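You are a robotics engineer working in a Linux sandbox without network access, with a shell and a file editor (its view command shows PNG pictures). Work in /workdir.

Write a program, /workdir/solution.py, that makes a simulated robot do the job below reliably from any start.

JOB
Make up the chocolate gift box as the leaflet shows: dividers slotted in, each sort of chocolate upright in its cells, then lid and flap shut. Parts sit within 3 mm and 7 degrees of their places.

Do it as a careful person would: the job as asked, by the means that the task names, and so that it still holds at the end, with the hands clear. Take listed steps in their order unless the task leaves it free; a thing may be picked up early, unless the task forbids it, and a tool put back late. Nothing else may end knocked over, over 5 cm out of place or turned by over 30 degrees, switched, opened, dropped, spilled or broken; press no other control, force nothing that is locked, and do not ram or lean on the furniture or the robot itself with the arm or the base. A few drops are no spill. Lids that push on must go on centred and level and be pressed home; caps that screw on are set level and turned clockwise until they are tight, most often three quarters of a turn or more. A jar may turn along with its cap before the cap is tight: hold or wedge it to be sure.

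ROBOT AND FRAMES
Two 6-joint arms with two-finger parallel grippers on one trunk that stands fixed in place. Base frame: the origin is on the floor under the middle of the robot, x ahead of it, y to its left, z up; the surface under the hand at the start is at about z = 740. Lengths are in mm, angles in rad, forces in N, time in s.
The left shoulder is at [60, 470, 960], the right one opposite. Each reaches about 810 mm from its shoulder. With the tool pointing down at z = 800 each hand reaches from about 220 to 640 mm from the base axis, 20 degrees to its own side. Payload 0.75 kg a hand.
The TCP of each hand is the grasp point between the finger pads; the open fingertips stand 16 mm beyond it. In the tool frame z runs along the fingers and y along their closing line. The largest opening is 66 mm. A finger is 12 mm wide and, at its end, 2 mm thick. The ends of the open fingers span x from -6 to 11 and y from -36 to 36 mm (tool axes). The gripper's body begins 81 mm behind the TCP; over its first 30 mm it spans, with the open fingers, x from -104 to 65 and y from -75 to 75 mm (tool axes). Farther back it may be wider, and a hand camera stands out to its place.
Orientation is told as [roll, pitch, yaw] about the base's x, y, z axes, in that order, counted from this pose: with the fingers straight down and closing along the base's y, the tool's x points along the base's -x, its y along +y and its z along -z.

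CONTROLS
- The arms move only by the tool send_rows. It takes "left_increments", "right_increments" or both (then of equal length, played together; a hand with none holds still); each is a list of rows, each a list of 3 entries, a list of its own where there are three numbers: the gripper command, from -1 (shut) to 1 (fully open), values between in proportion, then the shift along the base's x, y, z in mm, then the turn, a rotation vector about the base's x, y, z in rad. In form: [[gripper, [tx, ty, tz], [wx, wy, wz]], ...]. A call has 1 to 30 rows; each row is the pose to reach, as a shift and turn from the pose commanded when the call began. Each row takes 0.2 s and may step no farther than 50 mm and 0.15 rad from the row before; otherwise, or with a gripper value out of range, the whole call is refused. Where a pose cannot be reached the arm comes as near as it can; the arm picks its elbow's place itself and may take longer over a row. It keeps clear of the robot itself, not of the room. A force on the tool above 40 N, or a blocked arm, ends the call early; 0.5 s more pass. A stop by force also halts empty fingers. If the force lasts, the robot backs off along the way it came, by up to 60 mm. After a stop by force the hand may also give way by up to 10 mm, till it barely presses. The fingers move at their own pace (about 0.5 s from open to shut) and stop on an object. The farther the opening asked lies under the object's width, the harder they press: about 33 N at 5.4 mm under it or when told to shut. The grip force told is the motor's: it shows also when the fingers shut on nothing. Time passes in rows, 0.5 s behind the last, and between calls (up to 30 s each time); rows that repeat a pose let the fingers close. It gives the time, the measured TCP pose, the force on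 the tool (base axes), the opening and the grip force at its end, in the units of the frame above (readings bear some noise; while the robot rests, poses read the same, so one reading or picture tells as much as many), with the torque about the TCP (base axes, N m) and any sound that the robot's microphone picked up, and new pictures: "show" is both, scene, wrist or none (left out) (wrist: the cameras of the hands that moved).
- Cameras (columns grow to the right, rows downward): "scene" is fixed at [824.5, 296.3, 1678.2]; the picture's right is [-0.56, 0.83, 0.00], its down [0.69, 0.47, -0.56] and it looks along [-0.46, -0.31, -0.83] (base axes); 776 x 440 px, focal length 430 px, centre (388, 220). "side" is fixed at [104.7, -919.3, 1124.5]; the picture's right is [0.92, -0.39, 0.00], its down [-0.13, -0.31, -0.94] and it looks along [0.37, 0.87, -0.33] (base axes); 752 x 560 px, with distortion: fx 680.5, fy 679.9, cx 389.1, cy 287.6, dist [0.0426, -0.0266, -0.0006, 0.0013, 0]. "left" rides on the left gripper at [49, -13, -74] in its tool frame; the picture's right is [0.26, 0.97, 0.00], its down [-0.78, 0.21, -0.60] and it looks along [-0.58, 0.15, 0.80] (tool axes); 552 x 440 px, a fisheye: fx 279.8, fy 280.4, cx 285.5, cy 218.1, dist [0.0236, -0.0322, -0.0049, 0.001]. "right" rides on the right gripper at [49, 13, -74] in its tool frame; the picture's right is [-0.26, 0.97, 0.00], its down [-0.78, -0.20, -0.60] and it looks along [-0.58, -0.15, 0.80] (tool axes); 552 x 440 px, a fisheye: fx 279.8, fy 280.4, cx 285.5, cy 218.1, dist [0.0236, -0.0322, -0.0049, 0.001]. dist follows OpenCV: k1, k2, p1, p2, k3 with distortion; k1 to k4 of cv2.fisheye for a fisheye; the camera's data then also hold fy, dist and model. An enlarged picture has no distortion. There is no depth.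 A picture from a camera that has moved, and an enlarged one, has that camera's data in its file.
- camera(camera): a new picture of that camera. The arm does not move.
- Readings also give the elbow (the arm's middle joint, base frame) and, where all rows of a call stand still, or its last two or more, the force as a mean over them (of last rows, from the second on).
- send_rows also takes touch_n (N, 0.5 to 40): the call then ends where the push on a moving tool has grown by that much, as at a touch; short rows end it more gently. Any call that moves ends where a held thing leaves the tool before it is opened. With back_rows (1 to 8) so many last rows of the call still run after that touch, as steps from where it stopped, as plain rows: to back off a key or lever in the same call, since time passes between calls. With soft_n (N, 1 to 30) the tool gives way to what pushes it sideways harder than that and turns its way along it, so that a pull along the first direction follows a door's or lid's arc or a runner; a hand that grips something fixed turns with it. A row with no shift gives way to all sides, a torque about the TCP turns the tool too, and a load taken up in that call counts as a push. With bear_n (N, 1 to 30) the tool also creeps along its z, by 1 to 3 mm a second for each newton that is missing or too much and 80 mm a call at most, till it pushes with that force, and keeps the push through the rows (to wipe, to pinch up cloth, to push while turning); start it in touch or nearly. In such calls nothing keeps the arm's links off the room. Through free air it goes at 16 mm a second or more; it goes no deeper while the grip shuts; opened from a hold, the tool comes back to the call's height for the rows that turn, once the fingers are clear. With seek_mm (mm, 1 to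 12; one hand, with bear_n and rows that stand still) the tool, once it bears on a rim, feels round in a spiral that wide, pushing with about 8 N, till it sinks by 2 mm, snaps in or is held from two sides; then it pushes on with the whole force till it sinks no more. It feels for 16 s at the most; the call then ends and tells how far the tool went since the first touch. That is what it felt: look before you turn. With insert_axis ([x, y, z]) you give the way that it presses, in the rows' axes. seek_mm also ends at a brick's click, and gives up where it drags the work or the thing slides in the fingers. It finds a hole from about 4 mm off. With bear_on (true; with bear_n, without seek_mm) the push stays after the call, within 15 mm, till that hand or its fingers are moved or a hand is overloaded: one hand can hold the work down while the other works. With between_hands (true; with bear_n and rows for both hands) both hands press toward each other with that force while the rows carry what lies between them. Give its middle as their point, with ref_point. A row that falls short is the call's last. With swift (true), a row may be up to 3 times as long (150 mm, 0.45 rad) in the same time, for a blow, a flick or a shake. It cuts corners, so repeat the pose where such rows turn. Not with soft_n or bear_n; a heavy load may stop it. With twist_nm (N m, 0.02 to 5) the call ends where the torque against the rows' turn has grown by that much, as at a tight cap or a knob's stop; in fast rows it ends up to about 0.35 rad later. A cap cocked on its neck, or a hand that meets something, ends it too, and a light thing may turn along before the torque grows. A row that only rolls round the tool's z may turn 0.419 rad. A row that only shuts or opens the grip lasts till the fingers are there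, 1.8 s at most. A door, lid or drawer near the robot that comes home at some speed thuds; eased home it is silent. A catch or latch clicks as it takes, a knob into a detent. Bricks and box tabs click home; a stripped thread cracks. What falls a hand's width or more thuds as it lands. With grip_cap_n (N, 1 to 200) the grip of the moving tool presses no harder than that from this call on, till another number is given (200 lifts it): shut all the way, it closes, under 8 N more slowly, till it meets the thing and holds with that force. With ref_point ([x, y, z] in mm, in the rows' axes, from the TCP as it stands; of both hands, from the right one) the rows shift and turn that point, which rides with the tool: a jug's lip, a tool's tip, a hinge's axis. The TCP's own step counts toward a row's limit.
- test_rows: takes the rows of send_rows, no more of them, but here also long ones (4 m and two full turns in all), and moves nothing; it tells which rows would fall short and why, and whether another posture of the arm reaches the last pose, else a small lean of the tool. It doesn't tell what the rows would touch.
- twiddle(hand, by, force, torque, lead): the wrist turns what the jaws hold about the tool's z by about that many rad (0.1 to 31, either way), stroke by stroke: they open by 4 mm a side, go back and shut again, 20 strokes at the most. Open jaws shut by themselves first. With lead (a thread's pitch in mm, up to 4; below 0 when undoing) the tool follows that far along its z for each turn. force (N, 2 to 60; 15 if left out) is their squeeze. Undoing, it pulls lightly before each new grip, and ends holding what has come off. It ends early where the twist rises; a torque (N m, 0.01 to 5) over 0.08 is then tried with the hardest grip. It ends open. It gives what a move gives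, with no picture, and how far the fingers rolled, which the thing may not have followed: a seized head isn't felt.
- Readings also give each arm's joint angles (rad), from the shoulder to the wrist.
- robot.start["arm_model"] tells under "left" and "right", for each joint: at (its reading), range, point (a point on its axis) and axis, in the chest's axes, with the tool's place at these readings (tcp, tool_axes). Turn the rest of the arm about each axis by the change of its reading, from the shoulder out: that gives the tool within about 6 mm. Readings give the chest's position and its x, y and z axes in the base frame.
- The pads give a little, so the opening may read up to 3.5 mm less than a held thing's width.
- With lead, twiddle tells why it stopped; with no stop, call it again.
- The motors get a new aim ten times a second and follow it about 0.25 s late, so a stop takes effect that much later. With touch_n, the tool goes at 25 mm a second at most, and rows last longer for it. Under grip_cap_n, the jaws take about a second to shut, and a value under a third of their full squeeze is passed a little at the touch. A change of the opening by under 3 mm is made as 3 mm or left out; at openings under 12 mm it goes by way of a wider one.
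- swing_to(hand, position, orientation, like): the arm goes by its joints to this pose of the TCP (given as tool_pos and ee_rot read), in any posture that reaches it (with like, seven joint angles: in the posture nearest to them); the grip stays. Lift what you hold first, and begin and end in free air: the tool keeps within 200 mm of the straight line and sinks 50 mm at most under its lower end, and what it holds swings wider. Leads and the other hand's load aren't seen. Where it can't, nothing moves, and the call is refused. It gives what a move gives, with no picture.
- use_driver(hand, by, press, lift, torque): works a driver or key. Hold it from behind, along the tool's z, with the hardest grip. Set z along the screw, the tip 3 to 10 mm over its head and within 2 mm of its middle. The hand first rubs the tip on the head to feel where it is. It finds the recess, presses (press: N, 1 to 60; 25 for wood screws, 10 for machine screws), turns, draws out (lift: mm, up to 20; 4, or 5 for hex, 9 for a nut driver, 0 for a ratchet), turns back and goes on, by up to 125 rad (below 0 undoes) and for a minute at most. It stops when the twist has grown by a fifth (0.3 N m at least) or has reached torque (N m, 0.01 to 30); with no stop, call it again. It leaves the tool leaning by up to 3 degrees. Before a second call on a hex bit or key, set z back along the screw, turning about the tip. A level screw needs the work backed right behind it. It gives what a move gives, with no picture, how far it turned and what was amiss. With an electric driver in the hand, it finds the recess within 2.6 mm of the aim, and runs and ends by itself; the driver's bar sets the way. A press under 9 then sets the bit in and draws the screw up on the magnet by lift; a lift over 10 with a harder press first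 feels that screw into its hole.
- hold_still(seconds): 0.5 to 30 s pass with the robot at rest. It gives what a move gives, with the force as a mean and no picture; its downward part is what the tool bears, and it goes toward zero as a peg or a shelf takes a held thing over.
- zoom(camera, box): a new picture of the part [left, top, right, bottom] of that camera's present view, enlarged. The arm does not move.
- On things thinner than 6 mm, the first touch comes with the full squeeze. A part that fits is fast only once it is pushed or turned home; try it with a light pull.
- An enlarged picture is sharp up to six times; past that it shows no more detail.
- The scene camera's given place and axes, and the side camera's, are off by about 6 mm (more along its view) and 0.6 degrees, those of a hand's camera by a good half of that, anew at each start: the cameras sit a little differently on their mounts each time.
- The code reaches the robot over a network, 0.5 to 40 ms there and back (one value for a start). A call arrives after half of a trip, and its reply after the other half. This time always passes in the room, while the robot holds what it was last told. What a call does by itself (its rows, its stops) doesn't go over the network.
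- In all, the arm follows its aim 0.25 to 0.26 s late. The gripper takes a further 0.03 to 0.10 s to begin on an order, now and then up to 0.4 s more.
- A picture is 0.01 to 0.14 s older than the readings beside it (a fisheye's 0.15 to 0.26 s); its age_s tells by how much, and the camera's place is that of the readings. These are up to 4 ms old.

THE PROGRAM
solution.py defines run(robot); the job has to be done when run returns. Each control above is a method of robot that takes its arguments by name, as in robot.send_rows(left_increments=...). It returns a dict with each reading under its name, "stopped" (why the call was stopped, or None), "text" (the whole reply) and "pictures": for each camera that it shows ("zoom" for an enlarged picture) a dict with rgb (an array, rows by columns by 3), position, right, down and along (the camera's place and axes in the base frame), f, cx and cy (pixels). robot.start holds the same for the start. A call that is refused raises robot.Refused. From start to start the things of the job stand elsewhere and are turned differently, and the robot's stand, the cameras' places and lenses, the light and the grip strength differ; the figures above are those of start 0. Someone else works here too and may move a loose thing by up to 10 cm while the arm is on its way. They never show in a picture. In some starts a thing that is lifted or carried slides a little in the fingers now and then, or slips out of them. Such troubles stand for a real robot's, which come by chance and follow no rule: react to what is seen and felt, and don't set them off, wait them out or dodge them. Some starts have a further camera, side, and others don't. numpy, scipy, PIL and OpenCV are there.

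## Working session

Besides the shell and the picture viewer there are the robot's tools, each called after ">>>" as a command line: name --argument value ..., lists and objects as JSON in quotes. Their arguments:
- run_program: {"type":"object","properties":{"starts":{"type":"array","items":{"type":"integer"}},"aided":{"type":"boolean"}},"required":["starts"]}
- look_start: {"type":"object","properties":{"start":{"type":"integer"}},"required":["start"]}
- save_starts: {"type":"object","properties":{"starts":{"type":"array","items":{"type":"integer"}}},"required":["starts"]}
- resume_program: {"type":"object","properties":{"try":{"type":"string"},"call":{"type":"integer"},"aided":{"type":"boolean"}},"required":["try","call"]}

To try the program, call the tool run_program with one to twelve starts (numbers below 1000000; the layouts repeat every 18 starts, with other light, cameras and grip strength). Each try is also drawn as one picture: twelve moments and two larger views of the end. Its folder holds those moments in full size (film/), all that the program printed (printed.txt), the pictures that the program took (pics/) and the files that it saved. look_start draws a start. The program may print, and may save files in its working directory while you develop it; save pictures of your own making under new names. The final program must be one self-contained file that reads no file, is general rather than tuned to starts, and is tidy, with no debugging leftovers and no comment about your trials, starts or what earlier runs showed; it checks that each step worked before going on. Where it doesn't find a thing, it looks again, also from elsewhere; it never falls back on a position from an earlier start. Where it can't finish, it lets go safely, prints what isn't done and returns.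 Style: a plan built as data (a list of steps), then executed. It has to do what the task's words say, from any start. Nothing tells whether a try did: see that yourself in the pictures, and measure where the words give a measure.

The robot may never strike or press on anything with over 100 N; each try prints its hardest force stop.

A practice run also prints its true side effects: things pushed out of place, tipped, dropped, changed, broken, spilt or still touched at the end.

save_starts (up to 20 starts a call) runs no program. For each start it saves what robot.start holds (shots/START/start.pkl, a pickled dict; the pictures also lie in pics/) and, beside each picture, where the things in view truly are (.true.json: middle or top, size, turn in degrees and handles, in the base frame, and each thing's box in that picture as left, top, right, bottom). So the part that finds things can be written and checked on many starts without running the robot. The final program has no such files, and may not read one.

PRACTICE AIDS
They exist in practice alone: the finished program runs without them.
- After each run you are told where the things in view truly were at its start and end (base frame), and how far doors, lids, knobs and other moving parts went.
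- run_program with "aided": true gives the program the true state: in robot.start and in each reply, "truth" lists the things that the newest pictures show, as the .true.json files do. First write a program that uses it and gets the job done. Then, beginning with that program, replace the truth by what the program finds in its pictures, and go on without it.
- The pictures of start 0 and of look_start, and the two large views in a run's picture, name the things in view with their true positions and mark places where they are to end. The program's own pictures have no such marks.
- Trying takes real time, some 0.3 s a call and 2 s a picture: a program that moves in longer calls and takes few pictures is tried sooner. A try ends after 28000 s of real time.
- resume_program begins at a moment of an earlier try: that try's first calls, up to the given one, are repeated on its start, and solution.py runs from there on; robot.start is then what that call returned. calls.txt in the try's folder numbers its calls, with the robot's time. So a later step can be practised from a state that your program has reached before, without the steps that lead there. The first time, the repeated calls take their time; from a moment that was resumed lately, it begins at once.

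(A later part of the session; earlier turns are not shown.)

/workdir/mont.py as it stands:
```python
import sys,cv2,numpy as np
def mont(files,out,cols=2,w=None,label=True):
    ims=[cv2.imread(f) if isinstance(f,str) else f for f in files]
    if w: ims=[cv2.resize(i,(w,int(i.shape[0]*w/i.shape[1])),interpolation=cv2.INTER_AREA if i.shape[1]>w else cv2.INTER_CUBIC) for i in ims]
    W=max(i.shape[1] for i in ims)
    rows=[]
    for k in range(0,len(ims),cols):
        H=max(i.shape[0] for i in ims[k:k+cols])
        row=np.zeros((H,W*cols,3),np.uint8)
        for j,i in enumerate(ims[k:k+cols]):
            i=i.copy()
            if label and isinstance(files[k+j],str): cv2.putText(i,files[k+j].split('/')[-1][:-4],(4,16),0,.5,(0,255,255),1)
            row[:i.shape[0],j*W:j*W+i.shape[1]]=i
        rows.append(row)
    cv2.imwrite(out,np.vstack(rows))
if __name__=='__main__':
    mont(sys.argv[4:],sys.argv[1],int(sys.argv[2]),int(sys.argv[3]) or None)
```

```bash
cd /workdir; python3 - <<'E'
from mont import mont
import glob,cv2,numpy as np
f=lambda s,n: f'runs/056_start{s}/pics/{n:03d}_zoom.png'
mont([f(341,n) for n in (409,423,425,434)]+[f(346,n) for n in (356,370,372,382)]+[f(343,n) for n in (648,650,659,663,752,765,767,773,812,815,817,823)],'v/a.png',4,230)
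ims=[cv2.imread(f'runs/{r}/film.png')[600:] for r in ('055_start330','055_start331','055_start332','056_start348','056_start349')]
cv2.imwrite('v/b.png',np.vstack([cv2.resize(i,None,fx=.8,fy=.8,interpolation=cv2.INTER_AREA) for i in ims]))
E
```

```text
(no output)
```

View /workdir/v/a.png

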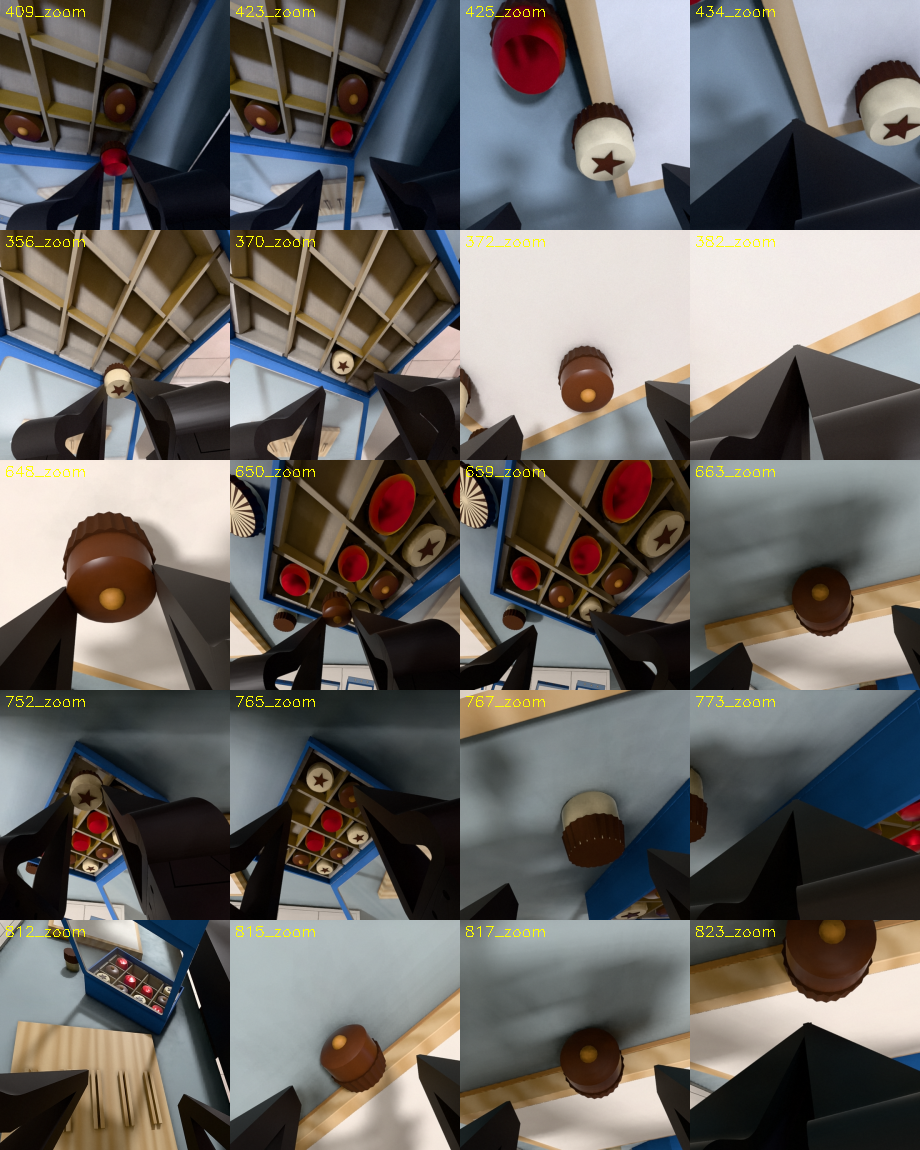

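View /workdir/v/b.png

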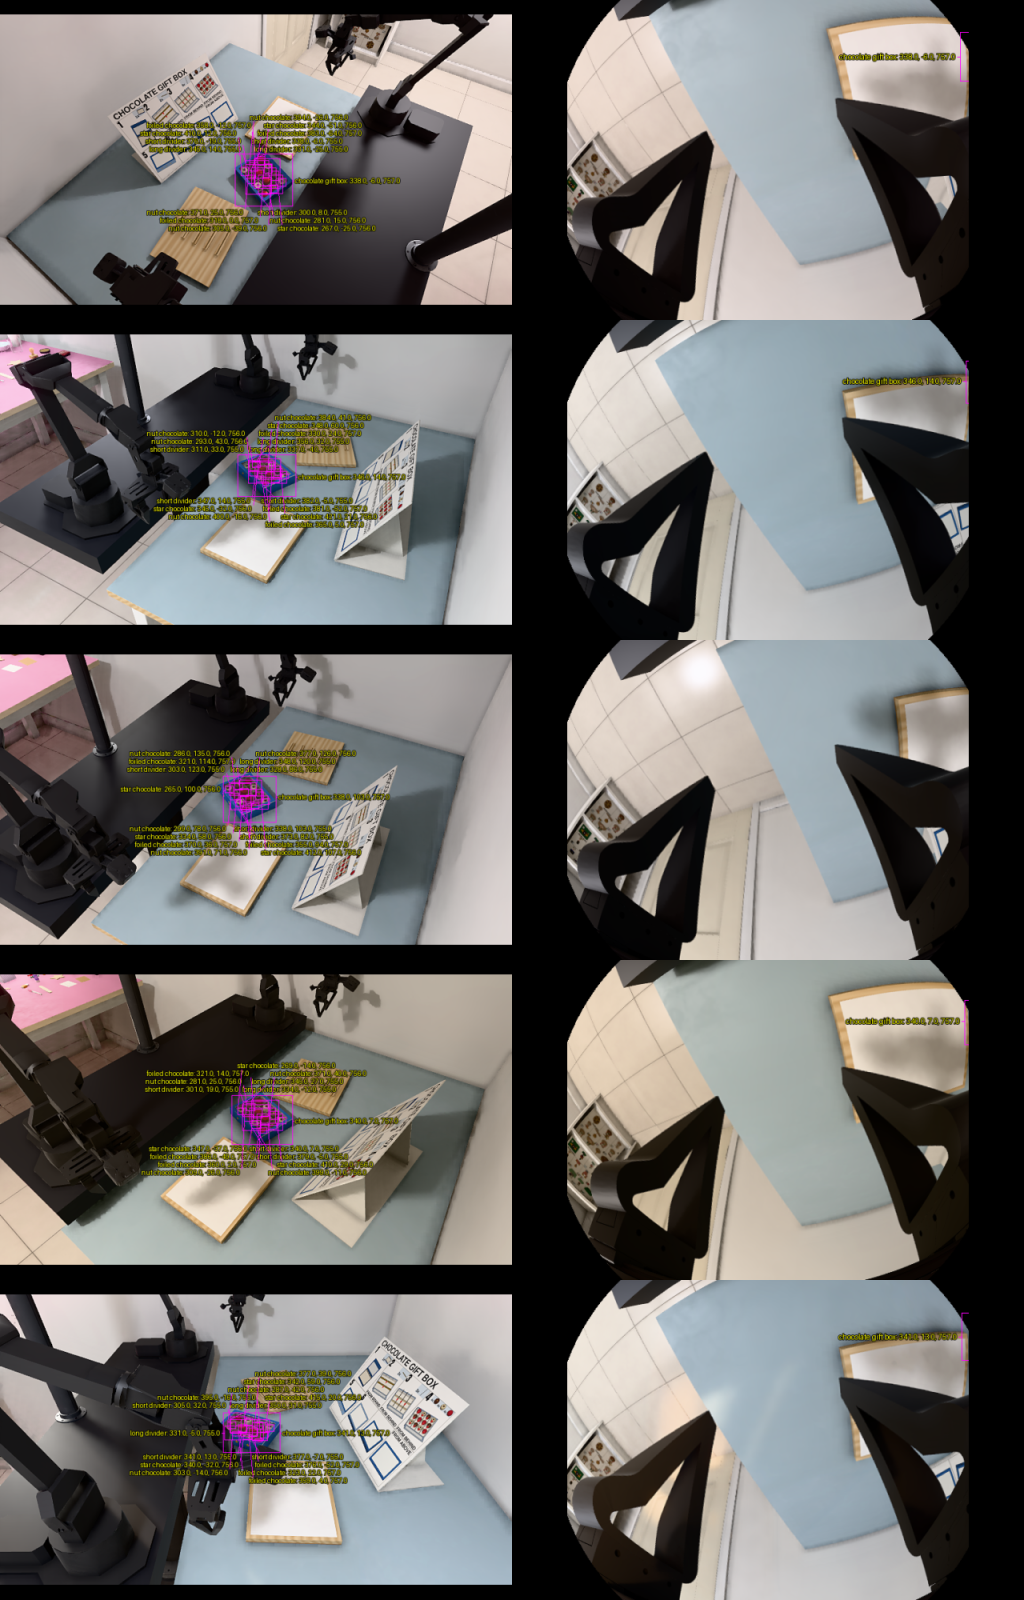

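```bash
cd /workdir; cmp solution.py runs/056_start352/solution.py && cmp solution.py runs/055_start329/solution.py && echo "same file as in the 24 tries"; python3 -m py_compile solution.py && echo compiles; echo "-- leftovers:"; grep -n -i -E "dbg|truth|pickle|open\(|imwrite|imread|np\.load|TODO|trial|start [0-9]|run [0-9]" solution.py; echo "-- prints:"; grep -n "print(" solution.py; python3 - <<'E'
import ast,re
s=open('solution.py').read();t=ast.parse(s)
names=[n.name for n in ast.walk(t) if isinstance(n,(ast.FunctionDef,ast.ClassDef))]+[x.id for n in t.body if isinstance(n,ast.Assign) for g in n.targets for x in ast.walk(g) if isinstance(x,ast.Name)]+[a.asname or a.name for n in t.body if isinstance(n,(ast.Import,ast.ImportFrom)) for a in n.names]
print('unused names:',[n for n in names if len(re.findall(r'\b'+n+r'\b',s))<2])
E
cat runs/05[56]_start*/printed.txt | sed 's/^[^:]*: //; s/stopped in row.*hand): //; s/;.*//' | sort | uniq -c | sort -rn
```

```text
same file as in the 24 tries
compiles
-- leftovers:
-- prints:
1306:                    print(trouble)
2525:            print(f"{step.name}: {trouble}")
2536:        print(f"the hands could not be cleared: {trouble}")
2537:    print("Not done: " + ", ".join(step.name for step in undone) if undone else "The box is made up and shut.")
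unused names: ['__iter__']
     24 The box is made up and shut.
      5 the chocolate is not in the hand
      3 the box isn't where it was
      2 the left arm stopped: the held thing left the tool
      1 the star chocolate isn't where it was
      1 the right arm stopped: the held thing left the tool
      1 the nut chocolate isn't where it was
      1 the fingers closed on something thicker than a divider
      1 the chocolate keeps sliding in the fingers
      1 no loose chocolate is in sight
```

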